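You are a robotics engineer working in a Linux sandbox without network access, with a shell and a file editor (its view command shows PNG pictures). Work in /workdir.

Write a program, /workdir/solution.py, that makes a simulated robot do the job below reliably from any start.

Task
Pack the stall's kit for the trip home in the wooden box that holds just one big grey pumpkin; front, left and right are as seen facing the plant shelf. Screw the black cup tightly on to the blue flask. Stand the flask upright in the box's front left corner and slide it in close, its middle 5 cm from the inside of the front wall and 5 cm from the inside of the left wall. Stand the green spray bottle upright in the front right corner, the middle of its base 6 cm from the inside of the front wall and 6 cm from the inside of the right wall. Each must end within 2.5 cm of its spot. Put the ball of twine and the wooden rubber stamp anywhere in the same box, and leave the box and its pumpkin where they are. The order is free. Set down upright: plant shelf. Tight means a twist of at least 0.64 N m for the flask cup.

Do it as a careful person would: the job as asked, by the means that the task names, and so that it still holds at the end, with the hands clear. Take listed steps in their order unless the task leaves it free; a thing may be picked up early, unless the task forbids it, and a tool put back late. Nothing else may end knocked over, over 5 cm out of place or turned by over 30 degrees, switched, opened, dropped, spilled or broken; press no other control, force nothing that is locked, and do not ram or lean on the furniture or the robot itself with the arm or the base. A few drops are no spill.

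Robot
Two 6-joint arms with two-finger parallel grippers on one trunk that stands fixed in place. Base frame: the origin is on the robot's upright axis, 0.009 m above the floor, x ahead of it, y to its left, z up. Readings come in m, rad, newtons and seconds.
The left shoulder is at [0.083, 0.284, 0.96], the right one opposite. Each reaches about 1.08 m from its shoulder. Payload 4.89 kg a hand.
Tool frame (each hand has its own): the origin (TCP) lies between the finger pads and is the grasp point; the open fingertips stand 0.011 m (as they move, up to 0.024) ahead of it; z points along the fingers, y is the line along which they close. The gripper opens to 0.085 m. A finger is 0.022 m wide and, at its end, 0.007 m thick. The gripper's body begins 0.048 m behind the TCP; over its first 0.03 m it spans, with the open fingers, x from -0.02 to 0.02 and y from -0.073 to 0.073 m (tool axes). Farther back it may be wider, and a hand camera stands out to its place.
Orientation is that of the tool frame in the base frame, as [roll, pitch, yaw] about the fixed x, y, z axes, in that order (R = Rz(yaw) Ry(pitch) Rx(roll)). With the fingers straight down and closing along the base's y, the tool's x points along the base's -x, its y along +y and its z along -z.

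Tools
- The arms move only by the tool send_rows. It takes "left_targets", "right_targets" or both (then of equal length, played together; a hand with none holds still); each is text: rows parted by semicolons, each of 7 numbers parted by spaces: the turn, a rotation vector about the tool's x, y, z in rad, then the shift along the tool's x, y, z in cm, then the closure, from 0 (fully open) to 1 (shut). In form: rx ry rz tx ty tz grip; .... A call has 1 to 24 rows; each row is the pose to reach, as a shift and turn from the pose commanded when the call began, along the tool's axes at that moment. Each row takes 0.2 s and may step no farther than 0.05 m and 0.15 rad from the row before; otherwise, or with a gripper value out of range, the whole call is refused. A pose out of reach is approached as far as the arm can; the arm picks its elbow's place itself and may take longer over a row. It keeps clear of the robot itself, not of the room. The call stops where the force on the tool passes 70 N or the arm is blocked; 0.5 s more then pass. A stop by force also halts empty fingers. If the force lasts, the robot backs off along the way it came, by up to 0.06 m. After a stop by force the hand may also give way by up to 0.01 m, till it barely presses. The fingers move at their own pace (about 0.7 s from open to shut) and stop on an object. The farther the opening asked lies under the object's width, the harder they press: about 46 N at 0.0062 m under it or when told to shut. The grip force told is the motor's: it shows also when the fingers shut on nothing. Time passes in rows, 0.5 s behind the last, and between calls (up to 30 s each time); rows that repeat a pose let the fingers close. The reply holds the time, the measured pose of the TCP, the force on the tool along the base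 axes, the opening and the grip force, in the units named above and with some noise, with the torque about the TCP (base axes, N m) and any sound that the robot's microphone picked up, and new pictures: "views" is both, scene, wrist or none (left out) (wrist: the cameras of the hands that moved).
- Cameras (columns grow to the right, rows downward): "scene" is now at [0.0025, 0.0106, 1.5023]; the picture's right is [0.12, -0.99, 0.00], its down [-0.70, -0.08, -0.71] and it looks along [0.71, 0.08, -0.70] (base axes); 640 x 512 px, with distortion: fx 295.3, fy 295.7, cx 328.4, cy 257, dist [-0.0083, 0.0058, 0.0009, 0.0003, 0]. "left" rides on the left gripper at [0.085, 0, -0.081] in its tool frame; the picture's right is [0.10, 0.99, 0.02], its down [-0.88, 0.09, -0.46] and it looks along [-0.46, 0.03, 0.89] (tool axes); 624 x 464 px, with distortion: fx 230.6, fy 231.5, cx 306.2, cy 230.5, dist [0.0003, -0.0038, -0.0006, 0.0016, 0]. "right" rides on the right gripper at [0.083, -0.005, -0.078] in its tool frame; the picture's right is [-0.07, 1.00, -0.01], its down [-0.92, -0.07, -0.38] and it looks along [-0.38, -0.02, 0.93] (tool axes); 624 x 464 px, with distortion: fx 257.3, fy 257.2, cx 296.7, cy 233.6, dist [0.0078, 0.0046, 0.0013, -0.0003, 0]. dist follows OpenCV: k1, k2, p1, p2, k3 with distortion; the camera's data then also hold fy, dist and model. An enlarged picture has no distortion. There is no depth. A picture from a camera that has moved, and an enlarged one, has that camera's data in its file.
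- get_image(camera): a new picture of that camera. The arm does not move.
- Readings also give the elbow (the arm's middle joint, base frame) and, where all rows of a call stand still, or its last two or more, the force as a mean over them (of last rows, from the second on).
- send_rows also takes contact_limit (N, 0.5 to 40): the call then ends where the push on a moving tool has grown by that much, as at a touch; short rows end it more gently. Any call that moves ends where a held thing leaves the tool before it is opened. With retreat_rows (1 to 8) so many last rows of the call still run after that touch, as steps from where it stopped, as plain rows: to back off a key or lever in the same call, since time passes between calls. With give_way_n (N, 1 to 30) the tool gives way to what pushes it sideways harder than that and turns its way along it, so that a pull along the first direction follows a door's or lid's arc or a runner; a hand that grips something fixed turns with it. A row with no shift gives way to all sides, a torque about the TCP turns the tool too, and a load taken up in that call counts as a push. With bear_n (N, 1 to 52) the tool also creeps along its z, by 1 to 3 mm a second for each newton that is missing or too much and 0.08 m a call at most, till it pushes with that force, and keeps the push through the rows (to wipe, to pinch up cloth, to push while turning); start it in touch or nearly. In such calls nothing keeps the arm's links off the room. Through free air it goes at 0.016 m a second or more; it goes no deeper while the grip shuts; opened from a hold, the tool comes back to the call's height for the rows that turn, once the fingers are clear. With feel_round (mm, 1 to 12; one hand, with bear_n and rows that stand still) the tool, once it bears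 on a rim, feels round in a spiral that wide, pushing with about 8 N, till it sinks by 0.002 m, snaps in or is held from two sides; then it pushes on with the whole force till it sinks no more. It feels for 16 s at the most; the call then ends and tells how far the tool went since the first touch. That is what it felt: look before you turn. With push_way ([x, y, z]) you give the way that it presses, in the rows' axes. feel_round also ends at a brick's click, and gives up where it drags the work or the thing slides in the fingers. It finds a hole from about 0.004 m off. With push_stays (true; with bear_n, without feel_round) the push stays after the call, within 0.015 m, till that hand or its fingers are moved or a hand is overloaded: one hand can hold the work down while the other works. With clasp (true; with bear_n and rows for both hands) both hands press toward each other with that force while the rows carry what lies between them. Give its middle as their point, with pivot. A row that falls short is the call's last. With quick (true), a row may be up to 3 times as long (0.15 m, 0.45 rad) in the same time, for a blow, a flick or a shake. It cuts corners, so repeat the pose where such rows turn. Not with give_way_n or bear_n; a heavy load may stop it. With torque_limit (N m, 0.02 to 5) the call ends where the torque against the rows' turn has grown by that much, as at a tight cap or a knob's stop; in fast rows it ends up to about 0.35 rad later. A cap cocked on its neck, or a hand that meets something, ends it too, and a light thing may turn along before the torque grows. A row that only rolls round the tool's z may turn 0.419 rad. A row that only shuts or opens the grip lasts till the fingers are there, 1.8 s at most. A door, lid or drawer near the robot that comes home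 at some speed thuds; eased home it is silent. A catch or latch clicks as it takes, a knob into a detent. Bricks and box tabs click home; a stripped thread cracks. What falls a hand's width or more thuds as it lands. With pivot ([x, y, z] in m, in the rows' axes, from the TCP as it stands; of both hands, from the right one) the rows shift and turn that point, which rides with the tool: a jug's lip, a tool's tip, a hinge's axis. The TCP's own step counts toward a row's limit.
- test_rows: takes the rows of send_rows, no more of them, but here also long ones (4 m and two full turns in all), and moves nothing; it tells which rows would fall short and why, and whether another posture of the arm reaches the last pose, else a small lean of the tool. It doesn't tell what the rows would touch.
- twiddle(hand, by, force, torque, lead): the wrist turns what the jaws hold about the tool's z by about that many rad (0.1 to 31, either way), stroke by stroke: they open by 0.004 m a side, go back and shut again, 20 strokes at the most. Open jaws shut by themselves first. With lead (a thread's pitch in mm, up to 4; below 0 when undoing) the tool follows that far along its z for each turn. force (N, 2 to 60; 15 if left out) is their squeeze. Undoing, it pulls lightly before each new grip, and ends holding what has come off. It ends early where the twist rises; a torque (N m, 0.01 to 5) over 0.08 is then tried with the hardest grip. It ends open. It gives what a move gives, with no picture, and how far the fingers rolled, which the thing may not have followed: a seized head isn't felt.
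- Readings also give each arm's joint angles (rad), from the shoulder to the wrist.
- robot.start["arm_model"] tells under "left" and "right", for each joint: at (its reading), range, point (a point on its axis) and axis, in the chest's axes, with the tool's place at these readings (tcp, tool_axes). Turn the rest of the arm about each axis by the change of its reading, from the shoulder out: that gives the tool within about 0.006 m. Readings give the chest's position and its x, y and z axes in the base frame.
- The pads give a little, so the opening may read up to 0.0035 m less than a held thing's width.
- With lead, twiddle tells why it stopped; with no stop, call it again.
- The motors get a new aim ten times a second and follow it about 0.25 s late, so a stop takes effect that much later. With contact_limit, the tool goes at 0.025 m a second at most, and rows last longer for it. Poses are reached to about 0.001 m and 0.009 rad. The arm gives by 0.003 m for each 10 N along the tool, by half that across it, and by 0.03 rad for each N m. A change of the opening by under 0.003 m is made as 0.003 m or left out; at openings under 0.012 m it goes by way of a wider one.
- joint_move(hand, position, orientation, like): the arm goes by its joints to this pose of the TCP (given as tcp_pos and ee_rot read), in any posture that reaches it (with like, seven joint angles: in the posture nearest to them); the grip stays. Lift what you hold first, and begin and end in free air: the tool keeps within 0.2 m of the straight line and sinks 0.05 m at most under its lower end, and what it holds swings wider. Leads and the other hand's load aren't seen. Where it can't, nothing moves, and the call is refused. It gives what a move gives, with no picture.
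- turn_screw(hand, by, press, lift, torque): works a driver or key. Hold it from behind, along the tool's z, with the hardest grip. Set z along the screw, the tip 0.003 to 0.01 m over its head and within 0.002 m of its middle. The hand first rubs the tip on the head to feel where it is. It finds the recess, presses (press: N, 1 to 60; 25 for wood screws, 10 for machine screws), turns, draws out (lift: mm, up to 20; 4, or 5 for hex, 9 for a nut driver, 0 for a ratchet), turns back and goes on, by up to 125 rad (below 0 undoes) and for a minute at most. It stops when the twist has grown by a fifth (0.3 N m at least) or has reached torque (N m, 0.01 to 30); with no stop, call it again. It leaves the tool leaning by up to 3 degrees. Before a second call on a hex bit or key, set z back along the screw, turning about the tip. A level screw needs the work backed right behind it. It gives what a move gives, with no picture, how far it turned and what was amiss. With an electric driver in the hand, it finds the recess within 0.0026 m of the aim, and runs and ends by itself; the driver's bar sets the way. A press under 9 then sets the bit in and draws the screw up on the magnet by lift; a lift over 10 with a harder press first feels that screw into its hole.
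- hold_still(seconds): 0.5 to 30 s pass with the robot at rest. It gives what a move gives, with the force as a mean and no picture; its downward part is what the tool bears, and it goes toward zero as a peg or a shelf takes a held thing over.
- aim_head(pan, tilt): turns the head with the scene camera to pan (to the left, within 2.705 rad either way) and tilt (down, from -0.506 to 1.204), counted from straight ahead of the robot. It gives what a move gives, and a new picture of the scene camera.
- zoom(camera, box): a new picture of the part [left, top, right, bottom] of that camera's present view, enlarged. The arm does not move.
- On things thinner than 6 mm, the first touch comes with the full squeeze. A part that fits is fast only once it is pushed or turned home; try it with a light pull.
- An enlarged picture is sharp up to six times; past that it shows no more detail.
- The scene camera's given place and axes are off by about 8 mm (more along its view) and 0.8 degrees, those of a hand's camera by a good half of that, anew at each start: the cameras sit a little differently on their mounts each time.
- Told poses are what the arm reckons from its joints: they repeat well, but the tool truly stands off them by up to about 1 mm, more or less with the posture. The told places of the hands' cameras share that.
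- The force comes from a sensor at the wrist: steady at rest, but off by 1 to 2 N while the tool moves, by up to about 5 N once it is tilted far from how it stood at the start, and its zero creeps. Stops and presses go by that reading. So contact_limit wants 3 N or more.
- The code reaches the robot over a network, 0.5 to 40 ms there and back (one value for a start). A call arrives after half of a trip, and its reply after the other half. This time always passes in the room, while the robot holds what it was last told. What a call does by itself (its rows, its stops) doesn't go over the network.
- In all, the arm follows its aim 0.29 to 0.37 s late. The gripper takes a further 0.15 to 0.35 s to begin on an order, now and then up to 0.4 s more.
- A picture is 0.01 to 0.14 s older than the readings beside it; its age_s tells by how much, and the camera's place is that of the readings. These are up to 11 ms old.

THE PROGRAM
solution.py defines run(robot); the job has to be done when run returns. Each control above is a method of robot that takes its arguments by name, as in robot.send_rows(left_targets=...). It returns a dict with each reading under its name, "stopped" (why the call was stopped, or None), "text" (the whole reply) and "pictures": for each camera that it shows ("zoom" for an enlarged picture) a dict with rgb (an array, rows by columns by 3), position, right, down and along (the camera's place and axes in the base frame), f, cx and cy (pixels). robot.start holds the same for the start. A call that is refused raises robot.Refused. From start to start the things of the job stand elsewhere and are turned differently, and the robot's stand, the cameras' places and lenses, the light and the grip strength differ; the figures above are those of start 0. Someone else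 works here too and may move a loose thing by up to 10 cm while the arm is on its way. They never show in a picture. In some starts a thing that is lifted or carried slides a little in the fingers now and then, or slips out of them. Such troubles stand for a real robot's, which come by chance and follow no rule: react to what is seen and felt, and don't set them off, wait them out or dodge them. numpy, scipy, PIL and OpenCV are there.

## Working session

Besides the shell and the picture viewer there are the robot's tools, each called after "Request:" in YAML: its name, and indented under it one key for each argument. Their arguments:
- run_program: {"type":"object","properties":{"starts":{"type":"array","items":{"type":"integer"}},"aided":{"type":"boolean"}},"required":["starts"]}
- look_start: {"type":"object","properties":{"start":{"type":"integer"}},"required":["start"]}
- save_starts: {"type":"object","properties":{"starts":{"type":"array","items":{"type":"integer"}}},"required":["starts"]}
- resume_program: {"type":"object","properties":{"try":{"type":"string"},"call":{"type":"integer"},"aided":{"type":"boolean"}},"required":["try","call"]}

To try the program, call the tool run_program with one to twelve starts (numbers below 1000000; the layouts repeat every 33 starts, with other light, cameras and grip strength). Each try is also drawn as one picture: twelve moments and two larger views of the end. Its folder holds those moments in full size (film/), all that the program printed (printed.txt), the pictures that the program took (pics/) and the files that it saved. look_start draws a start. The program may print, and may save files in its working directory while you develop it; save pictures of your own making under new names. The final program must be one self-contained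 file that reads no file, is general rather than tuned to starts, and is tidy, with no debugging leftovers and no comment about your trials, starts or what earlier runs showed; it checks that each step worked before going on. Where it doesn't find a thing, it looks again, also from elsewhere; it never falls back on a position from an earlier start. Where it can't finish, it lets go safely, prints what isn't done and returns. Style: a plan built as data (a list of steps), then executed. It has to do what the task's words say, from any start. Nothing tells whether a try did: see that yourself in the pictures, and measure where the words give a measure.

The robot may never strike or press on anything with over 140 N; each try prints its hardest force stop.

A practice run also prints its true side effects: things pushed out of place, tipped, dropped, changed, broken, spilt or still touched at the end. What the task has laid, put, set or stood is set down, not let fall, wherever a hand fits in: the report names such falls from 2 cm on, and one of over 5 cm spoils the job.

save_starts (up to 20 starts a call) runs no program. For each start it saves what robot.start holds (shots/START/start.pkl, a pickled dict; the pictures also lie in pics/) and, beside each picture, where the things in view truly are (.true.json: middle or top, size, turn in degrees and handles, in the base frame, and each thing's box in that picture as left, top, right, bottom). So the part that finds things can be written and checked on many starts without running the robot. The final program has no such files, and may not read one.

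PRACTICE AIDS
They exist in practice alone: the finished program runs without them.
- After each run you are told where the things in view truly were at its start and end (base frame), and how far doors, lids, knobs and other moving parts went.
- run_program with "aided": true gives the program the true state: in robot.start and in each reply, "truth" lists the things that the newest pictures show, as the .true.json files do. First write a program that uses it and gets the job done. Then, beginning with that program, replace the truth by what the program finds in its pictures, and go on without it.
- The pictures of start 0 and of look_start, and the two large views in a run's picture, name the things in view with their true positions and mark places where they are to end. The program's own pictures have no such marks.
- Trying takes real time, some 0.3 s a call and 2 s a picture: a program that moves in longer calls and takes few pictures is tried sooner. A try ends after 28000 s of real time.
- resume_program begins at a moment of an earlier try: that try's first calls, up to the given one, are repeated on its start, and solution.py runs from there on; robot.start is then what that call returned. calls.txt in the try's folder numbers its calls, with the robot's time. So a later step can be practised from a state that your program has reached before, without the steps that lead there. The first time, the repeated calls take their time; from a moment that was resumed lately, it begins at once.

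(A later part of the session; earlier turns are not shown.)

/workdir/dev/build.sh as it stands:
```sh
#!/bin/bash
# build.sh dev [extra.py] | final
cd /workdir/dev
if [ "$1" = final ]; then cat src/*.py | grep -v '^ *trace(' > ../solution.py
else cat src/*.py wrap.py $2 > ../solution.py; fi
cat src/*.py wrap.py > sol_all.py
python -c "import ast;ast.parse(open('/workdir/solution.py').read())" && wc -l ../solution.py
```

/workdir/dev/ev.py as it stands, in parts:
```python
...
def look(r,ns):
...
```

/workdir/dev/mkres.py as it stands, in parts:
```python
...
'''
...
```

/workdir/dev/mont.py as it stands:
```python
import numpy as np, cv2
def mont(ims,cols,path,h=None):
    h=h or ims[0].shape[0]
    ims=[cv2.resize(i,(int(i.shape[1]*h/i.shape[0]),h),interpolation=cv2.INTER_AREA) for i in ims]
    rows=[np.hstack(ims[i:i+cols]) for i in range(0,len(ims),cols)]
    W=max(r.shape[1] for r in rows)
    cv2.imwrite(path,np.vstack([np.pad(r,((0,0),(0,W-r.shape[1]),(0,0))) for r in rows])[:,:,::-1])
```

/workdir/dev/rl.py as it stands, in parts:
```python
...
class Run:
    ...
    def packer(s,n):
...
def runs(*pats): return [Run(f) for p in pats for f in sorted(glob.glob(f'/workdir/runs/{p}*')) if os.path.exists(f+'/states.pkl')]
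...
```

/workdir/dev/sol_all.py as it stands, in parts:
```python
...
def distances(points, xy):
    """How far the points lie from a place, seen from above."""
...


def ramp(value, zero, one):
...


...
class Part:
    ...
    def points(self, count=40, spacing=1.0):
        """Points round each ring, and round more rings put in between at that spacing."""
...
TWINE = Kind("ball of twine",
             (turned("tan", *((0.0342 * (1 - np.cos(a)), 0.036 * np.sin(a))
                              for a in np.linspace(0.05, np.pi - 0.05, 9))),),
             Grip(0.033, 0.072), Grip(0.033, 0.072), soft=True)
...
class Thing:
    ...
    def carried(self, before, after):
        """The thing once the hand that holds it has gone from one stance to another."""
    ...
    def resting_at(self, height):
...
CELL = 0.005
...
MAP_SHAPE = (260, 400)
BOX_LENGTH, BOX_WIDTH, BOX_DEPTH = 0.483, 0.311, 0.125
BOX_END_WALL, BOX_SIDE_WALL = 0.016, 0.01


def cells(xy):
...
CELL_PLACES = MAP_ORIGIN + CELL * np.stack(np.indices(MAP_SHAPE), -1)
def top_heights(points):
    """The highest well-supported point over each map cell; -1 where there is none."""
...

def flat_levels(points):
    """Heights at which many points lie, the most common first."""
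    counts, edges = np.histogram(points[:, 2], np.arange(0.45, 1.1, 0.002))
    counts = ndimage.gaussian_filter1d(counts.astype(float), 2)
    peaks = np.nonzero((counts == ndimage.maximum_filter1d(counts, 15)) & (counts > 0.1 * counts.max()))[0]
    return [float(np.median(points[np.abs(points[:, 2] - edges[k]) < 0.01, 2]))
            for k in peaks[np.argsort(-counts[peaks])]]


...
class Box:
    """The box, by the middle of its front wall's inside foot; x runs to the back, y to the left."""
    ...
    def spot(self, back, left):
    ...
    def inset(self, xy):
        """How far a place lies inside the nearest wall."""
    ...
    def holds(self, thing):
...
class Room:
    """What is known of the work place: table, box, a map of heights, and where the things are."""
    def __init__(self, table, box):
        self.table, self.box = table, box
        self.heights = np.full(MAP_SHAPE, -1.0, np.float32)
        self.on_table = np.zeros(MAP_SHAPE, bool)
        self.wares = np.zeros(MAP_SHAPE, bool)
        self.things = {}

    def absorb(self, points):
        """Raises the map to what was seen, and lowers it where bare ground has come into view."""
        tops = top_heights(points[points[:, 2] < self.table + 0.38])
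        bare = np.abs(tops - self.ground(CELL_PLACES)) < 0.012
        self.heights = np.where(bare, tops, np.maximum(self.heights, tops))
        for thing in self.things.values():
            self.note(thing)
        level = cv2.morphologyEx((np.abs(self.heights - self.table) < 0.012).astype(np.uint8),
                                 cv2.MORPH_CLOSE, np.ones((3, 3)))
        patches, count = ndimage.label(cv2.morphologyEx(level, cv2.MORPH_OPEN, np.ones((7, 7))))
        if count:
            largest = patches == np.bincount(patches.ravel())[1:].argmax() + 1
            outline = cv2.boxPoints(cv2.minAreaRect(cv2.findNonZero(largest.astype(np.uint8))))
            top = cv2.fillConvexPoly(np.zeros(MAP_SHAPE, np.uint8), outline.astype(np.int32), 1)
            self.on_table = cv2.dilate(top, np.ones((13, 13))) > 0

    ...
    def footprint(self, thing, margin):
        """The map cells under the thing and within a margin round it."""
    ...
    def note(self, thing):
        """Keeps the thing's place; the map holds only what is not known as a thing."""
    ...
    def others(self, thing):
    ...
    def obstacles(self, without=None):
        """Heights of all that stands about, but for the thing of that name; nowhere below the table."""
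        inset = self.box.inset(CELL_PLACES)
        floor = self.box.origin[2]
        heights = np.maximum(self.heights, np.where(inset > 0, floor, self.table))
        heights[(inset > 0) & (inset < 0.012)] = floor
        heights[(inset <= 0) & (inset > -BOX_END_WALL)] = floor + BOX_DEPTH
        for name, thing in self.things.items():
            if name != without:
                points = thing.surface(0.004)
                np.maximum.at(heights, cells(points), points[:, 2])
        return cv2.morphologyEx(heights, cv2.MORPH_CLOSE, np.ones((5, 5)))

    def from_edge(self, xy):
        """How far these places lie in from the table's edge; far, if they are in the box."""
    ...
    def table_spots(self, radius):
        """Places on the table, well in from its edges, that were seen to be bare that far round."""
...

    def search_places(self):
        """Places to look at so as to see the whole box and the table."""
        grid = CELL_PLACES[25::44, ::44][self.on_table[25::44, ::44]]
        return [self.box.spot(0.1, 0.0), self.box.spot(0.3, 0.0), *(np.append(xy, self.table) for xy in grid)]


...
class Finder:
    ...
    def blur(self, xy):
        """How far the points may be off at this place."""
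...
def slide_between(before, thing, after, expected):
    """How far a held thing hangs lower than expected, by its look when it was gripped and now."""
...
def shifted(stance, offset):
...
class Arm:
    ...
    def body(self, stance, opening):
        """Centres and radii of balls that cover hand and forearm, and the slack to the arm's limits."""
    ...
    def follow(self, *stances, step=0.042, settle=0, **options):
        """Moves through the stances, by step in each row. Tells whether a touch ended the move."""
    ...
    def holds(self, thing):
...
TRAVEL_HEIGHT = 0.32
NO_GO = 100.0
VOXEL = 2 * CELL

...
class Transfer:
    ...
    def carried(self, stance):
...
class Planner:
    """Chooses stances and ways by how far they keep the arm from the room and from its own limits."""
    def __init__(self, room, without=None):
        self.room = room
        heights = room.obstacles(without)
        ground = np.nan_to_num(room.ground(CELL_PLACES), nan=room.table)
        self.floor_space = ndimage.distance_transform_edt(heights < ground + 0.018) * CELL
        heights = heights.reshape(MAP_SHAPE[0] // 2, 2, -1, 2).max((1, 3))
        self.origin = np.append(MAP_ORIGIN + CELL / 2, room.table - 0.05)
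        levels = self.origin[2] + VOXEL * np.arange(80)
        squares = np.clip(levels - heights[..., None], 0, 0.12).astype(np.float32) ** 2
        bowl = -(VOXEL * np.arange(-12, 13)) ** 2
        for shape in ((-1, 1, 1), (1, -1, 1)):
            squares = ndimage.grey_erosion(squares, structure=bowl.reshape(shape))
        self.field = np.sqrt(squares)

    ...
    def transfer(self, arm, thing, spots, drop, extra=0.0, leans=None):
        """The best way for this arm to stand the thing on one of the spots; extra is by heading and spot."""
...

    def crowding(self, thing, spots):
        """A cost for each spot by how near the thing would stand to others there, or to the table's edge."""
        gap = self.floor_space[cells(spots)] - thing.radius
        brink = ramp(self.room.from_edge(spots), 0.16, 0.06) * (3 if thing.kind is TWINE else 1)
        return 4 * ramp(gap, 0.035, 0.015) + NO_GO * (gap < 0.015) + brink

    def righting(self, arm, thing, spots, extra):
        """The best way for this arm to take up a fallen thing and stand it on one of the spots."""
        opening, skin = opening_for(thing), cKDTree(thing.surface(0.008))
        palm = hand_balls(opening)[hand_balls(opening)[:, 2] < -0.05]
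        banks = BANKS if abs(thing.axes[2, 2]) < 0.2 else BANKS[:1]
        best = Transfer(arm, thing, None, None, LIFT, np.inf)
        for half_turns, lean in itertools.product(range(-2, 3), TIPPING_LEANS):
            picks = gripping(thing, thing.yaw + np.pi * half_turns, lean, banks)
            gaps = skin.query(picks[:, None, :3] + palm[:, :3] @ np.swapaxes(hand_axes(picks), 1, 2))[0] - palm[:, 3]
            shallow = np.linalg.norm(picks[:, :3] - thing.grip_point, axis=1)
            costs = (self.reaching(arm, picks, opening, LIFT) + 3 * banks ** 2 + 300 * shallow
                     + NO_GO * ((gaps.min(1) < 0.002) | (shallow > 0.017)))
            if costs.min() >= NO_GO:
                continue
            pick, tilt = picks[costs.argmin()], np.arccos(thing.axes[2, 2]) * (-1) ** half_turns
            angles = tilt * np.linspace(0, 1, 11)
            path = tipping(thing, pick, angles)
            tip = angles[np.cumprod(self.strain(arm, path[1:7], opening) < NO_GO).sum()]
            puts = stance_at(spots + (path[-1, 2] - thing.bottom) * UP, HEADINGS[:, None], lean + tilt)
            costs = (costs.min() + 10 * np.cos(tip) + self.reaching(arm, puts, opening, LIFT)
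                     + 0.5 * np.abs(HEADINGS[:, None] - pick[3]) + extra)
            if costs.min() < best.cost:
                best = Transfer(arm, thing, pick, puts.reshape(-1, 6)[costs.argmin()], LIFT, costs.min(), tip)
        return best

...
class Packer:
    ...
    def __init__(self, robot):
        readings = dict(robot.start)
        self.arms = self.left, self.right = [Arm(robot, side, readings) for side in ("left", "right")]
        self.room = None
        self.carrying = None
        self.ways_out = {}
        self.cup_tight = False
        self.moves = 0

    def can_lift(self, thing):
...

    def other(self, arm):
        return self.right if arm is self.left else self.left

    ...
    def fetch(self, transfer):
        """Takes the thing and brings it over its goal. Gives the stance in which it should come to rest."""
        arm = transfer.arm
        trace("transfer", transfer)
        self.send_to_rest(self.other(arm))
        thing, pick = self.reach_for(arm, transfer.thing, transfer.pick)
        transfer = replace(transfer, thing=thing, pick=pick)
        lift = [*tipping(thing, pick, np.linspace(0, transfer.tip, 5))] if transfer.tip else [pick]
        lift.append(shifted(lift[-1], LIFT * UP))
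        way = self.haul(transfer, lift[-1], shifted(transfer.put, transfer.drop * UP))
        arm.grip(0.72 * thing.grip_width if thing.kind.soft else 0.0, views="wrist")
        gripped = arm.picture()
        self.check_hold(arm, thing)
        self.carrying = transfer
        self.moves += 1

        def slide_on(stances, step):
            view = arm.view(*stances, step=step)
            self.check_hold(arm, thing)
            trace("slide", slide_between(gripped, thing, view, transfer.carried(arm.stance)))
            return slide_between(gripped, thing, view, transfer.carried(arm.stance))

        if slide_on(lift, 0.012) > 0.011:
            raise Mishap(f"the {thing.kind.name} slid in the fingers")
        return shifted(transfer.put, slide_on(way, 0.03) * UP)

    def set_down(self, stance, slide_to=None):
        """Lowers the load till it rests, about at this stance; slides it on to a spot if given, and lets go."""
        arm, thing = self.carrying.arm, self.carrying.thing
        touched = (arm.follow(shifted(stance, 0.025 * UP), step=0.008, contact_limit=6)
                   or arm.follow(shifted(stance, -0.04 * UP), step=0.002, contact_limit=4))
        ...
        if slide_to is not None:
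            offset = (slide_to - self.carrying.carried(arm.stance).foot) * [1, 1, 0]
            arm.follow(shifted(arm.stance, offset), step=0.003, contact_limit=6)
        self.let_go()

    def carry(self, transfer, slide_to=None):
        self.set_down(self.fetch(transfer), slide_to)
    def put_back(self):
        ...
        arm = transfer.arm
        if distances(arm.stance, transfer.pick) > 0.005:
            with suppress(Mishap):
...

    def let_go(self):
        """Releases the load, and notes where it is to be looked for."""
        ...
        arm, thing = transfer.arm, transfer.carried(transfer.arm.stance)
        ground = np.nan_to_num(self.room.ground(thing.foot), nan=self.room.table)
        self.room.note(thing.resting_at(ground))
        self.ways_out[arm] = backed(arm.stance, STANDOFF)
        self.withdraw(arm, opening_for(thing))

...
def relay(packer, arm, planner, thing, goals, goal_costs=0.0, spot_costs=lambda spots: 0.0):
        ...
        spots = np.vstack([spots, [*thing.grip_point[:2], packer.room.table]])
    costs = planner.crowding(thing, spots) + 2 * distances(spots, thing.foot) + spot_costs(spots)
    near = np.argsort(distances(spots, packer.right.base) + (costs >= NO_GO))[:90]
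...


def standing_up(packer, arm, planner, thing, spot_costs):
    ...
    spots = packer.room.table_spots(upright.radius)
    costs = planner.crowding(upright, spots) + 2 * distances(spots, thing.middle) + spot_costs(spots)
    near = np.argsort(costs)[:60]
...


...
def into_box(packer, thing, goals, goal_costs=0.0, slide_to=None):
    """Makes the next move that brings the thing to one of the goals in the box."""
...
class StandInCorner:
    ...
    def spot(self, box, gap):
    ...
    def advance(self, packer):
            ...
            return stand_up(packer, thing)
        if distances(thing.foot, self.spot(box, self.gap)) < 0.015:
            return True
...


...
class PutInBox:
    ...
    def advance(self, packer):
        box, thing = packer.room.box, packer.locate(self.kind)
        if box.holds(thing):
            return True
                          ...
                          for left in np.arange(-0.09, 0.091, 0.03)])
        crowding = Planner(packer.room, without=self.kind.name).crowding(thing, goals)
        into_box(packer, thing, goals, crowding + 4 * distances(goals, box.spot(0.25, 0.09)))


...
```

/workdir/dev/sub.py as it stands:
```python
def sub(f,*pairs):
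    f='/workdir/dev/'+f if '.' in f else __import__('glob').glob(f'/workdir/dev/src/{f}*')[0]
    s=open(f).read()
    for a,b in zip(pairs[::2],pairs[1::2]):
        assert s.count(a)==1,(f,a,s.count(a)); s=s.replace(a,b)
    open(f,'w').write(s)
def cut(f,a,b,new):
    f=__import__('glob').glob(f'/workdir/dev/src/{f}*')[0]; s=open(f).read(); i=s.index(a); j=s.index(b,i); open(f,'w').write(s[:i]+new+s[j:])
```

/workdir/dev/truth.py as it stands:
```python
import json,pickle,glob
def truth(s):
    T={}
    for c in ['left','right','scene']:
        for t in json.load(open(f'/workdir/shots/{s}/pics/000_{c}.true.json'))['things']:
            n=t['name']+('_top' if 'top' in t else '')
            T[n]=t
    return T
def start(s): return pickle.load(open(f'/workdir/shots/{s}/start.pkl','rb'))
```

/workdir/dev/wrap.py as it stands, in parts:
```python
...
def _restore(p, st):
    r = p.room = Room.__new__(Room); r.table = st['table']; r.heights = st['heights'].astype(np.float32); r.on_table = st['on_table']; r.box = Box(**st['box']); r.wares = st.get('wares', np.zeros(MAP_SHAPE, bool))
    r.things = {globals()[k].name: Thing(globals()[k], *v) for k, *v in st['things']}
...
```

View /tmp/a.png

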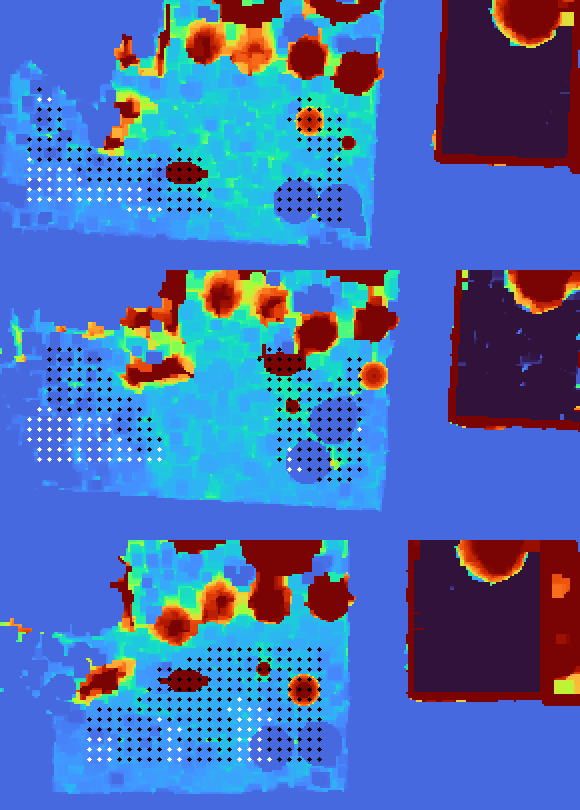

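```bash
cd /workdir/dev; cat > e.py <<'E'
from sub import *
sub('70','''        heights = room.obstacles(without)
        ground = np.nan_to_num(room.ground(CELL_PLACES), nan=room.table)
        self.floor_space = ndimage.distance_transform_edt(heights < ground + 0.018) * CELL
        heights = heights.reshape(MAP_SHAPE[0] // 2, 2, -1, 2).max((1, 3))
''','''        heights = room.obstacles(without).reshape(MAP_SHAPE[0] // 2, 2, -1, 2).max((1, 3))
''')
cut('70','    def crowding','    def righting','')
sub('40','''    def search_places''','''    def crowding(self, thing, spots):
        """A cost for each spot by how near the thing would stand to others there, or to the table's edge."""
        taken = self.obstacles(thing.kind.name) > np.nan_to_num(self.ground(CELL_PLACES), nan=self.table) + 0.027
        for other in self.others(thing):
            taken |= self.footprint(other, 0.0)
        gap = ndimage.distance_transform_edt(~taken)[cells(spots)] * CELL - thing.radius
        brink = ramp(self.from_edge(spots), 0.16, 0.06) * (3 if thing.kind is TWINE else 1)
        return 4 * ramp(gap, 0.035, 0.01) + NO_GO * (gap < 0.01) + brink

    def search_places''','''BOX_END_WALL, BOX_SIDE_WALL = 0.016, 0.01
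''','''BOX_END_WALL, BOX_SIDE_WALL = 0.016, 0.01
NO_GO = 100.0
''')
sub('70','NO_GO = 100.0\n','')
sub('90','planner.crowding(thing, spots)','packer.room.crowding(thing, spots)','planner.crowding(upright','packer.room.crowding(upright','''        crowding = Planner(packer.room, without=self.kind.name).crowding(thing, goals)
        into_box(packer, thing, goals, crowding + 4''','''        into_box(packer, thing, goals, packer.room.crowding(thing, goals) + 4''')
E
python e.py; cat > t1.py <<'E'
from rl import *
ims=[]
for R in runs('009','011'):
    p=R.packer(0); r=p.room; t=r.things.pop('spray bottle'); [r.things.pop(k,0) for k in('flask','cup')]; H=r.obstacles()
    im=cv2.applyColorMap(np.clip((H-r.table+.01)/.08*255,0,255).astype(np.uint8),cv2.COLORMAP_TURBO)
    sp=r.table_spots(.057); c=r.crowding(t,sp)
    im=cv2.resize(im,None,fx=1.5,fy=1.5,interpolation=0)
    for q,v in zip(sp,c): i,j=cells(q); cv2.circle(im,(int(1.5*j),int(1.5*i)),1,(255,255,255) if v<100 else (0,0,0),-1)
    ims.append(im[50:230,250:560][::-1,::-1])
cv2.imwrite('/tmp/a.png',np.vstack([np.hstack(ims[k:k+3]) for k in range(0,12,3)]))
E
python t1.py
```

```text
(no output)
```

View /tmp/a.png

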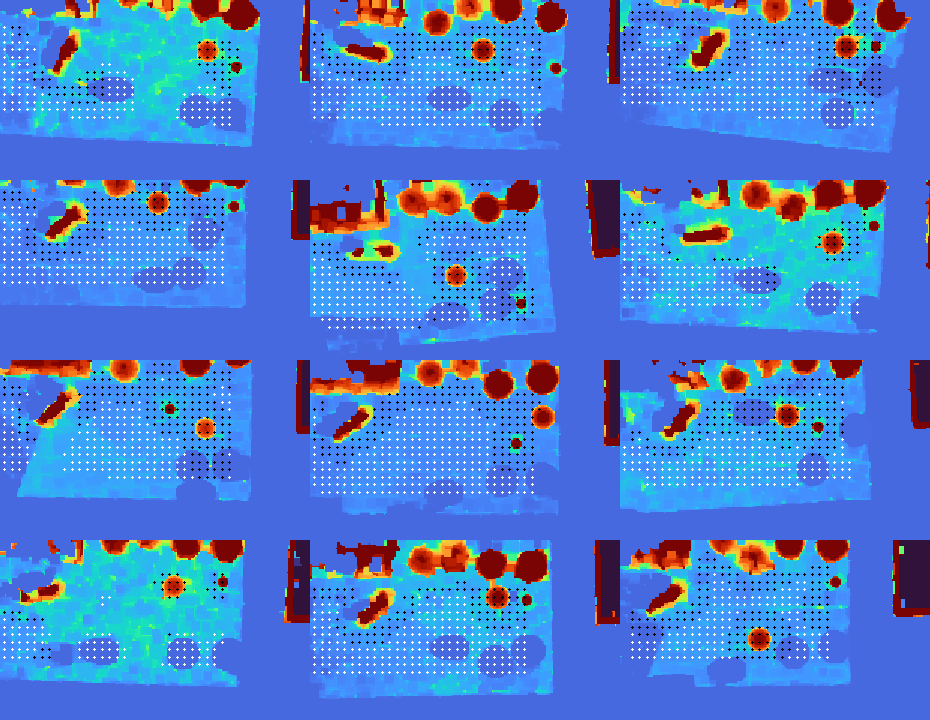

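```bash
cd /workdir/dev; cat > e.py <<'E'
from sub import *
sub('40','''def flat_levels''','''def mean_heights(points):
    """The mean height of the points over each map cell and its neighbours."""
    index = np.ravel_multi_index(cells(points), MAP_SHAPE)
    total, count = (cv2.blur(np.bincount(index, weights, np.prod(MAP_SHAPE)).reshape(MAP_SHAPE) * 1.0, (3, 3))
                    for weights in (points[:, 2], None))
    return total / np.maximum(count, 0.1)


def flat_levels''','''        tops = top_heights(points[points[:, 2] < self.table + 0.38])
        bare = np.abs(tops - self.ground(CELL_PLACES)) < 0.012
        self.heights = np.where(bare, tops, np.maximum(self.heights, tops))
''','''        tops = top_heights(points[points[:, 2] < self.table + 0.38])
        means = mean_heights(points[np.abs(points[:, 2] - self.table) < 0.07])
        bare = (np.abs(means - self.levels) < 0.008) & (np.abs(tops - self.levels) < 0.025)
        self.heights = np.where(bare, self.levels, np.maximum(self.heights, tops))
''','''        self.heights = np.full(MAP_SHAPE, -1.0, np.float32)
        self.on_table''','''        self.levels = np.where(box.inset(CELL_PLACES) > 0, box.origin[2], table).astype(np.float32)
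        self.heights = np.full(MAP_SHAPE, -1.0, np.float32)
        self.on_table''','np.maximum(self.heights, np.where(inset > 0, floor, self.table))','np.maximum(self.heights, self.levels)',
'np.nan_to_num(self.ground(CELL_PLACES), nan=self.table) + 0.027','self.levels + 0.027')
sub('80','''        ground = np.nan_to_num(self.room.ground(thing.foot), nan=self.room.table)
        self.room.note(thing.resting_at(ground))
''','''        self.room.note(thing.resting_at(self.room.levels[cells(thing.foot)]))
''')
sub('wrap.py',"r = p.room = Room.__new__(Room); r.table = st['table']; ","r = p.room = Room(st['table'], Box(**st['box'])); ")
E
python e.py; cat > t1.py <<'E'
from rl import *
from ev import look
ims=[]
for R in runs('009','011'):
    p=R.packer(0); r0=p.room; n0=min(R.S); sv=[n for n,c in R.F if c=='left' and 0<n<=n0][2::3]
    r=Room(r0.table,r0.box); r.absorb(look(R,sv).points); [r.note(t) for t in r0.things.values()]
    t=r.things.pop('spray bottle'); [r.things.pop(k,0) for k in('flask','cup')]; H=r.obstacles()
    im=cv2.applyColorMap(np.clip((H-r.table+.01)/.08*255,0,255).astype(np.uint8),cv2.COLORMAP_TURBO)
    im[r.on_table^ndimage.binary_erosion(r.on_table)]=(255,0,255)
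    sp=r.table_spots(.057); c=r.crowding(t,sp)
    im=cv2.resize(im,None,fx=1.5,fy=1.5,interpolation=0)
    for q,v in zip(sp,c): i,j=cells(q); cv2.circle(im,(int(1.5*j),int(1.5*i)),1,(255,255,255) if v<100 else (0,0,0),-1)
    ims.append(im[50:230,250:560][::-1,::-1])
cv2.imwrite('/tmp/a.png',np.vstack([np.hstack(ims[k:k+3]) for k in range(0,12,3)]))
E
python t1.py
```

```text
(no output)
```

View /tmp/a.png

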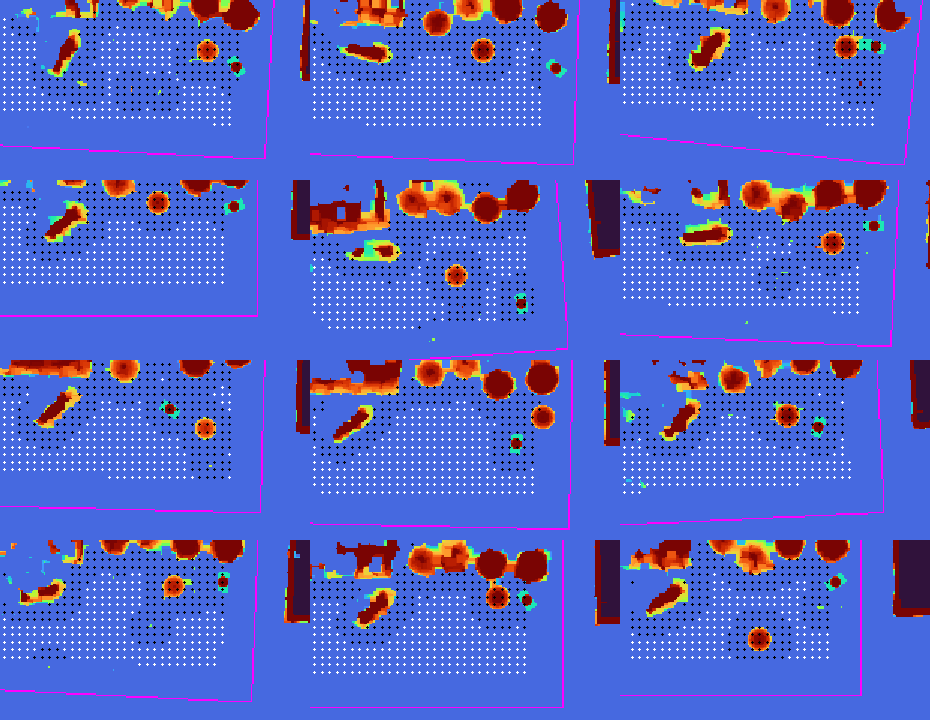

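```bash
cd /workdir/dev; cat > e.py <<'E'
from sub import *
sub('40','''        for other in self.others(thing):
            taken |=''','''        taken &= ndimage.uniform_filter(1.0 * taken, 5) > 0.3
        for other in self.others(thing):
            taken |=''')
sub('80','''            return slide_between(gripped, thing, view, transfer.carried(arm.stance))
''','''            return slide_between(gripped, thing, view, transfer.carried(arm.stance)) if thing.upright else 0.0
''','if distances(arm.stance, transfer.pick) > 0.005:','if distances(arm.stance, transfer.pick) > 0.005 or transfer.tip:')
E
python e.py; ./build.sh dev /tmp/res.py; python fake.py 0 1 2 4 6 7 > /tmp/o1.txt 2>&1 & python fake.py 13 16 18 21 22 28 >/tmp/o2.txt 2>&1; wait; cat /tmp/o1.txt /tmp/o2.txt
```

```text
1871 ../solution.py
== 0 l:cup0.4 r:flask0.0 r:twine1.2 l:stamp1.1 r:stamp1.0 l:bottle0.9 r:bottle0.4
== 1 l:cup0.5 r:flask0.0 r:twine1.9 r:stamp1.0 l:bottle0.9 r:bottle0.1
== 2 l:cup0.3 r:flask0.0 r:twine2.5 r:stamp1.0 r:bottle0.4
== 4 l:cup1.2 r:flask0.3 r:twine3.1 r:stamp0.8 r:bottle2.2
== 6 l:cup0.7 r:flask0.0 r:twine3.9 r:stamp0.7 l:bottle0.7 r:bottle0.2
== 7 l:cup0.4 r:flask0.0 l:twine2.6 r:twine1.3 r:stamp1.3 l:bottle1.0 r:bottle0.3
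== 13 l:cup0.4 r:flask0.3 r:twine2.6 r:stamp1.1 l:bottle0.8 r:bottle0.4
== 16 l:cup1.2 r:flask0.0 r:twine1.5 l:stamp1.0 r:stamp0.6 r:bottle0.1
== 18 l:cup0.3 r:flask0.3 l:twine3.2 r:twine2.1 r:stamp1.2 l:bottle1.3 r:bottle0.4
== 21 l:cup1.7 r:flask1.1 l:twine2.6 r:twine1.4 l:stamp2.8 r:stamp2.2 r:bottle2.5
== 22 l:cup0.3 l:flask0.6 r:twine1.3 r:stamp3.4 l:bottle1.2 r:bottle0.3
== 28 l:cup0.6 r:flask0.0 r:twine1.9 r:stamp2.0 l:bottle0.7 r:bottle0.4
```

Request:
resume_program:
  try: "011_start3"
  call: 269
  aided: true

```text
start 3: the program ran to its end; ended at 1517 s after 382 calls; force stops 0; side effects: mister tipped; flask was dropped, not set down; picture: runs/014_start3/film.png
truly, at the start (base frame, m): flask cup middle [0.51, 0.273, 0.79], turned -90.0 degrees; vacuum flask middle [0.517, 0.138, 0.883], turned -10.0 degrees; left wooden box top [0.887, -0.241, 0.726], turned -90.0 degrees; plant mister middle [0.47, 0.469, 0.869], turned -90.0 degrees; twine ball middle [0.723, 0.137, 0.793], turned 62.0 degrees; left wooden box middle [0.889, -0.241, 0.784], turned -90.0 degrees; rubber stamp middle [0.635, 0.227, 0.796], turned 169.0 degrees; plant mister trigger middle [0.47, 0.499, 0.937], turned to -0.0 degrees (shut 0.0, open 20.0)
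truly, at the end (base frame, m): flask cup middle [0.754, -0.062, 0.968], turned -93.0 degrees; vacuum flask middle [0.751, -0.113, 0.876], turned -12.0 degrees; left wooden box top [0.887, -0.241, 0.726], turned -90.0 degrees; plant mister middle [0.768, -0.192, 0.749], turned 132.0 degrees; twine ball middle [0.806, -0.301, 0.763], turned 26.0 degrees; left wooden box middle [0.889, -0.24, 0.784], turned -90.0 degrees; rubber stamp middle [0.63, 0.158, 0.772], turned 174.0 degrees; small pumpkin middle [0.679, -0.659, 0.833], turned 126.0 degrees
truly, parts that move: plant mister trigger turns from 0 (shut) to 20 (open) degrees: -0 at the start, -0 to -0 on the way, -0 at the end
Not done: stand the flask in the front left corner (there is no room for the hand with the flask).
Not done: put the rubber stamp in the box (there is no room for the hand with the rubber stamp).
Not done: stand the spray bottle in the front right corner (the flask is not in the right hand).
```

```bash
cd /workdir/dev; python summ.py 014 | cut -c1-330 | head -20; grep 'spray\|mister' ../runs/014_start3/dbg.txt | grep -v 'cand\|look' | cut -c1-190 | head -22
```

```text
== 014_start3 flask [54. 23.] spray [ 56.  149.6]
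  
   MISHAP[12] STUCK there is no room for the hand with the rubber stamp
   |24 r:flask c1.0 l0
   !! [34] stopped in row 6 (right hand): the held thing left the tool; the commanded pose is now the measured one []
   MISHAP[34] stopped in row 6 (right hand): the held thing left the tool; the commanded pose is now the measured one
   NOTfound[40] NOTfound[48] NOTfound[52] NOTfound[57] |61 r:flask c1.2 l0 err[ -2.8 -49.2]
   MISHAP[70] the flask is not in the right hand
   |80 r:flask c1.2 l0 err[ -3.4 -49.7]
   MISHAP[88] the flask is not in the right hand
   |98 r:flask c1.2 l0 err[ -3.3 -50.2]
   MISHAP[106] the flask is not in the right hand
   |116 r:flask c1.2 l0 err[ -3.3 -50.2]
   MISHAP[124] the flask is not in the right hand
   |134 r:flask c1.2 l0 err[ -3.  -50.1]
   MISHAP[142] the flask is not in the right hand
   |152 r:flask c1.2 l0 err[ -3.3 -50.1]
   MISHAP[160] the flask is not in the right hand
   |170 r:flask c1.2 l0 err[ -3.  -50.2]
   MISHAP[178] the flask is not in the right hand
[12 704s] step stand the spray bottle in the front right corner
[16 715s] found <spray bottle LYING [ 0.677 -0.259  0.759] s1.00 err [-7.1  5.6]>
[20 725s] found <spray bottle LYING [ 0.676 -0.26   0.758] s1.00 err [-7.2  4.8]>
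   TRUE plant mister [0.763, -0.187, 0.748] -> [0.768, -0.192, 0.749] tilt 95 yaw 132.0
[44 780s] found <spray bottle LYING [ 0.678 -0.261  0.76 ] s1.00 err [-6.7  5. ]>
[76 856s] found <spray bottle LYING [ 0.677 -0.255  0.757] s1.00 err [-6.3  9.4]>
[94 894s] found <spray bottle LYING [ 0.677 -0.256  0.757] s1.00 err [-6.6  8.6]>
[112 932s] found <spray bottle LYING [ 0.677 -0.255  0.757] s1.00 err [-6.2  9.2]>
[130 970s] found <spray bottle LYING [ 0.677 -0.255  0.757] s1.00 err [-6.4  9.8]>
[148 1009s] found <spray bottle LYING [ 0.677 -0.256  0.757] s1.00 err [-6.3  8.7]>
[166 1047s] found <spray bottle LYING [ 0.677 -0.255  0.757] s1.00 err [-6.   9.4]>
[184 1085s] found <spray bottle LYING [ 0.678 -0.255  0.757] s1.00 err [-6.1  9.5]>
[211 1149s] found <spray bottle LYING [ 0.677 -0.255  0.758] s1.00 err [-6.4  9.4]>
[219 1168s] step stand the spray bottle in the front right corner
[223 1178s] found <spray bottle LYING [ 0.678 -0.255  0.758] s1.00 err [-6.  10.2]>
[241 1215s] found <spray bottle LYING [ 0.677 -0.255  0.758] s1.00 err [-6.3  9.3]>
[259 1254s] found <spray bottle LYING [ 0.676 -0.255  0.756] s1.00 err [-6.6  8.8]>
[277 1292s] found <spray bottle LYING [ 0.677 -0.255  0.757] s1.00 err [-6.1  9.2]>
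[295 1330s] found <spray bottle LYING [ 0.676 -0.255  0.756] s1.00 err [-6.8  8.9]>
[313 1368s] found <spray bottle LYING [ 0.677 -0.256  0.757] s1.00 err [-6.2  8.8]>
[331 1406s] found <spray bottle LYING [ 0.677 -0.255  0.757] s1.00 err [-6.5  9.5]>
[349 1444s] found <spray bottle LYING [ 0.677 -0.255  0.757] s1.00 err [-6.3  9.2]>
```

```bash
cd /workdir/dev; cat > t1.py <<'E'
from rl import *
r=Run('014_start3')
for n in (32,33,34,35,36): print(n,r.L[n][2]['time'],r.L[n][2]['right_tcp_pos'],r.L[n][2]['right_force'],r.L[n][2]['right_gripper_width'],{k:r.TT[n]['vacuum flask'][k] for k in('centre','tilt')},[l for l in r.L[n][2]['text'].split('\n') if 'heard' in l])
print(np.array([[float(v) for v in x.split()] for x in r.L[34][1]['right_targets'].split(';')])[:9,3:6].T)
print('slips')
for r in runs('008','009','011','012','013','014'):
    o=''
    for n,(k,kw,d) in enumerate(r.L):
        if 'left the tool' in (d.get('stopped') or ''):
            e=[e for e in r.ev if e[0]<n and e[1]=='transfer'][-1]; h=[x[0] for x in r.ev if e[0]<x[0]<n and x[1]=='hold']; s=e[2].split()[0]
            o+=f" [{n} {re.match(r'(.*) pick',e[2])[1]} +{d['time']-r.L[h[0]][2]['time']:.1f}s dz{d[s+'_tcp_pos'][2]-r.L[h[0]][2][s+'_tcp_pos'][2]:.3f} F{r.L[h[0]][2][s+'_grip_force']:.0f}]" if h else f' [{n} ?]'
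    print(r.name,sum(e[1]=='transfer' for e in r.ev),o)
E
python t1.py; grep 'TRUE vac' ../runs/014_start3/dbg.txt | head
```

```text
32 752.5 [0.698, -0.1348, 0.9604] [0.4, -0.7, 2.0] 0.0737 {'centre': [0.699, -0.134, 0.852], 'tilt': 0} []
33 755.1 [0.6983, -0.1348, 1.0101] [0.7, -0.9, -6.0] 0.0737 {'centre': [0.698, -0.135, 0.902], 'tilt': 1} []
34 756.7 [0.7645, -0.1962, 1.1228] [0.2, -0.7, 0.9] 0.0092 {'centre': [0.751, -0.113, 0.876], 'tilt': 29} []
35 758.7 [0.7644, -0.1961, 1.1227] [0.1, -0.4, 1.2] 0.0851 {'centre': [0.751, -0.113, 0.876], 'tilt': 29} []
36 760.5 [0.7641, -0.1958, 1.2079] [0.2, -0.2, 0.8] 0.0851 {'centre': [0.751, -0.113, 0.876], 'tilt': 29} []
[[ -0.968  -1.936  -2.903  -3.871  -4.839  -4.624  -4.41   -4.195  -3.522]
 [ -1.588  -3.176  -4.763  -6.351  -7.939  -5.749  -3.559  -1.369   1.448]
 [ -2.267  -4.534  -6.8    -9.067 -11.334 -11.997 -12.659 -13.322 -13.037]]
slips
009_start1 6 
009_start15 8 
009_start2 5 
009_start21 8 
009_start4 6 
009_start44 7 
011_start16 6 
011_start3 6  [169 right rubber stamp +2.0s dz0.050 F65] [267 right spray bottle +12.8s dz0.111 F65]
011_start5 8  [160 right ball of twine +0.8s dz0.014 F27]
011_start7 8 
011_start8 7 
011_start9 8 
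012_start3 37  [1077 right flask +2.0s dz0.050 F63]
013_start3 7  [94 left flask +4.0s dz0.056 F64] [114 left flask +4.8s dz0.057 F63] [158 right flask +3.0s dz0.059 F63]
014_start3 18  [34 right flask +4.2s dz0.162 F63]
   TRUE vacuum flask [0.699, -0.134, 0.852] -> [0.698, -0.135, 0.902] tilt 1 yaw -16.0
   TRUE vacuum flask [0.698, -0.135, 0.902] -> [0.751, -0.113, 0.876] tilt 29 yaw -12.0
```

```bash
cd /workdir/dev; head -2 ../runs/013_start3/calls.txt; tail -1 ../runs/013_start3/calls.txt; grep -n ' 778' ../runs/013_start3/calls.txt; cat > e.py <<'E'
from sub import *
sub('80','''        self.cup_tight = False
''','''        self.cup_tight = False
        self.unsettled = set()
''','''        self.moves += 1
''','''        self.unsettled.add(thing.kind.name)
        self.moves += 1
''','''            arm.follow(shifted(arm.stance, offset), step=0.003, contact_limit=6)
        self.let_go()
''','''            arm.follow(shifted(arm.stance, offset), step=0.003, contact_limit=6)
        self.unsettled.discard(thing.kind.name)
        self.let_go()
''','''    def other(self, arm):''','''    def was_set_down(self, thing):
        """Whether the thing, if it was ever lifted, was last let go at rest on the ground."""
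        return thing.kind.name not in self.unsettled

    def other(self, arm):''')
sub('90','self.spot(box, self.gap)) < 0.015:','self.spot(box, self.gap)) < 0.015 and packer.was_set_down(thing):','if box.holds(thing):','if box.holds(thing) and packer.was_set_down(thing):')
E
python e.py; python mkres.py 013_start3 40; ./build.sh dev /tmp/res.py
```

```text
1 2.6 s send_rows
2 5.2 s send_rows
483 1201.8 s send_rows
state 40
1878 ../solution.py
```

Request:
resume_program:
  try: "013_start3"
  call: 309
  aided: true

```text
start 3: the program ran to its end; ended at 926 s after 113 calls; force stops 0; side effects: mister is still touched; mister trigger is still touched; picture: runs/015_start3/film.png
truly, at the start (base frame, m): flask cup middle [0.51, 0.273, 0.79], turned -90.0 degrees; vacuum flask middle [0.517, 0.138, 0.883], turned -10.0 degrees; left wooden box top [0.887, -0.241, 0.726], turned -90.0 degrees; plant mister middle [0.47, 0.469, 0.869], turned -90.0 degrees; twine ball middle [0.723, 0.137, 0.793], turned 62.0 degrees; left wooden box middle [0.889, -0.241, 0.784], turned -90.0 degrees; rubber stamp middle [0.635, 0.227, 0.796], turned 169.0 degrees; plant mister trigger middle [0.47, 0.499, 0.937], turned to -0.0 degrees (shut 0.0, open 20.0)
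truly, at the end (base frame, m): flask cup middle [0.524, 0.225, 0.989], turned -96.0 degrees; vacuum flask middle [0.524, 0.225, 0.883], turned -16.0 degrees; left wooden box top [0.887, -0.241, 0.726], turned -90.0 degrees; plant mister middle [0.529, 0.341, 0.949], turned 108.0 degrees; twine ball middle [0.806, -0.302, 0.763], turned 26.0 degrees; left wooden box middle [0.889, -0.241, 0.784], turned -90.0 degrees; rubber stamp middle [0.63, 0.158, 0.772], turned 174.0 degrees; plant mister trigger middle [0.545, 0.324, 1.02], turned to -0.0 degrees (shut 0.0, open 20.0); acorn squash middle [0.833, 0.286, 0.805], turned -120.0 degrees; striped squash middle [0.872, 0.513, 0.795], turned -74.0 degrees; white pumpkin middle [0.902, 0.396, 0.796], turned -95.0 degrees
truly, parts that move: plant mister trigger turns from 0 (shut) to 20 (open) degrees: -0 at the start, -0 to -0 on the way, -0 at the end
Not done: stand the flask in the front left corner (the right arm fell short).
Not done: put the ball of twine in the box (the right arm fell short).
Not done: put the rubber stamp in the box (the right arm fell short).
Not done: stand the spray bottle in the front right corner (the right arm fell short).
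Not done: draw the hands clear (the right arm fell short).
```

```bash
cd /workdir/dev; python summ.py 015 | cut -c1-330 | head -14; grep 'spray\|mister' ../runs/015_start3/dbg.txt | grep -v 'cand\|look' | cut -c1-190 | head -14
```

```text
== 015_start3 flask [-173.  361.] spray [-180.3  684.1]
   |8 r:bottle c17.7 l-16 err[-7.4  4.9]
   !! [20] None ['right hand out of reach, approached as far as the arm can: row 14 (row 14: the arm would meet the other arm; short by 0.014 m and 0.0 rad)']
   MISHAP[20] the right arm fell short
  
   !! [21] None ['right hand out of reach, approached as far as the arm can: row 1 (row 1: the arm would meet the other arm; short by 0.011 m and 0.0 rad)']
   !! [22] None ['right hand out of reach, approached as far as the arm can: row 2 (row 2: the arm would meet the other arm; short by 0.006 m and 0.0 rad)']
   !! [24] None ['right hand out of reach, approached as far as the arm can: row 1 (row 1: the arm would meet the other arm; short by 0.014 m and 0.0 rad)']
   !! [25] None ['right hand out of reach, approached as far as the arm can: row 1 (row 1: the arm would meet the other arm; short by 0.023 m and 0.017 rad)']
   MISHAP[25] the right arm fell short
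  
   !! [26] None ['right hand out of reach, approached as far as the arm can: row 1 (row 1: the arm would meet the other arm; short by 0.026 m and 0.017 rad)']
   MISHAP[26] the right arm fell short
  
[8 785s] found <spray bottle LYING [ 0.679 -0.261  0.757] s1.00 err [-5.4  4.4]>
[8 785s] transfer right spray bottle pick [ 0.787 -0.156  0.759  0.783 -0.279  0.175] put [0.525 0.375 0.914 0.262 1.352 0.   ] cost 17.7
[13 797s] close <spray bottle LYING [ 0.677 -0.26   0.76 ] s1.00 err [-7.4  4.9]>
   TRUE plant mister [0.763, -0.187, 0.748] -> [0.769, -0.176, 0.803] tilt 58 yaw 130.0
   TRUE plant mister [0.769, -0.176, 0.803] -> [0.777, -0.165, 0.877] tilt 39 yaw 128.0
   TRUE plant mister [0.777, -0.165, 0.877] -> [0.709, 0.232, 1.102] tilt 16 yaw 97.0
   TRUE plant mister [0.709, 0.232, 1.102] -> [0.537, 0.369, 0.968] tilt 1 yaw 96.0
   TRUE plant mister [0.537, 0.369, 0.968] -> [0.532, 0.344, 0.932] tilt 12 yaw 109.0
   TRUE plant mister [0.532, 0.344, 0.931] -> [0.53, 0.342, 0.944] tilt 12 yaw 109.0
   TRUE plant mister [0.53, 0.342, 0.944] -> [0.529, 0.341, 0.949] tilt 12 yaw 109.0
[50 857s] step stand the spray bottle in the front right corner
[95 907s] step stand the spray bottle in the front right corner
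```

```bash
cd /workdir/dev; cat > t1.py <<'E'
from rl import *
r=Run('015_start3')
for n in (20,22,26,60,113):
    p=r.packer(n); p.left.base=np.array([.06,.42,.96]) if 0 else p.left.base
    print(n,p.right.stance,p.left.stance,r.L[n][2]['left_elbow'],r.L[n][2]['right_elbow'])
    if n<23:
        for a in p.arms: print(a.side,a.base,a.body(a.stance,.03)[0][[6,-10,-7,-1]].ravel())
print([np.add(q,[0,0,.96]) for q in r.L[0][2]['arm_model']['left']['point']], r.L[0][2]['arm_model']['left']['at'])
E
python t1.py; ls ../runs/015_start3/film | tail -3
```

```text
20 [ 0.523  0.374  1.006  0.244  1.349 -0.   ] [0.421 0.62  1.201 0.494 0.002 0.004] [0.0011, 0.3441, 1.3741] [0.231, -0.0782, 1.147]
left [0.06 0.42 0.96] [ 0.421  0.619  1.443  0.354  0.545  1.443  0.254  0.635  1.443 -0.005  0.349  1.374]
right [ 0.06 -0.42  0.96] [ 0.294  0.317  1.059  0.28   0.288  0.965  0.398  0.226  0.965  0.237 -0.082  1.146]
22 [ 0.523  0.374  1.006  0.244  1.349 -0.   ] [0.421 0.62  1.201 0.494 0.002 0.004] [0.0011, 0.3441, 1.3741] [0.231, -0.0782, 1.147]
left [0.06 0.42 0.96] [ 0.421  0.619  1.443  0.354  0.545  1.443  0.254  0.635  1.443 -0.005  0.349  1.374]
right [ 0.06 -0.42  0.96] [ 0.294  0.317  1.059  0.279  0.288  0.965  0.398  0.226  0.965  0.237 -0.082  1.146]
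26 [0.52  0.37  1.023 0.236 1.349 0.008] [0.421 0.62  1.201 0.494 0.002 0.004] [0.0011, 0.3441, 1.3741] [0.2271, -0.083, 1.1581]
60 [0.52  0.371 1.023 0.236 1.349 0.008] [0.421 0.62  1.201 0.494 0.002 0.004] [0.0011, 0.3441, 1.3741] [0.2271, -0.083, 1.1581]
113 [0.52  0.371 1.023 0.236 1.349 0.008] [0.421 0.62  1.201 0.494 0.002 0.004] [0.0011, 0.3441, 1.3741] [0.2271, -0.083, 1.1581]
[array([0.06, 0.42, 0.96]), array([0.057, 0.282, 0.96 ]), array([0.057, 0.282, 0.96 ]), array([-0.003,  0.414,  1.38 ]), array([0.389, 0.407, 1.387]), array([0.387, 0.28 , 1.387]), array([0.487, 0.278, 1.287])] [0.01885, -0.14765, 0.0, 1.70187, 1.55387, 1.57027, 0.01902]
09_926s.png
10_926s.png
11_926s.png
```

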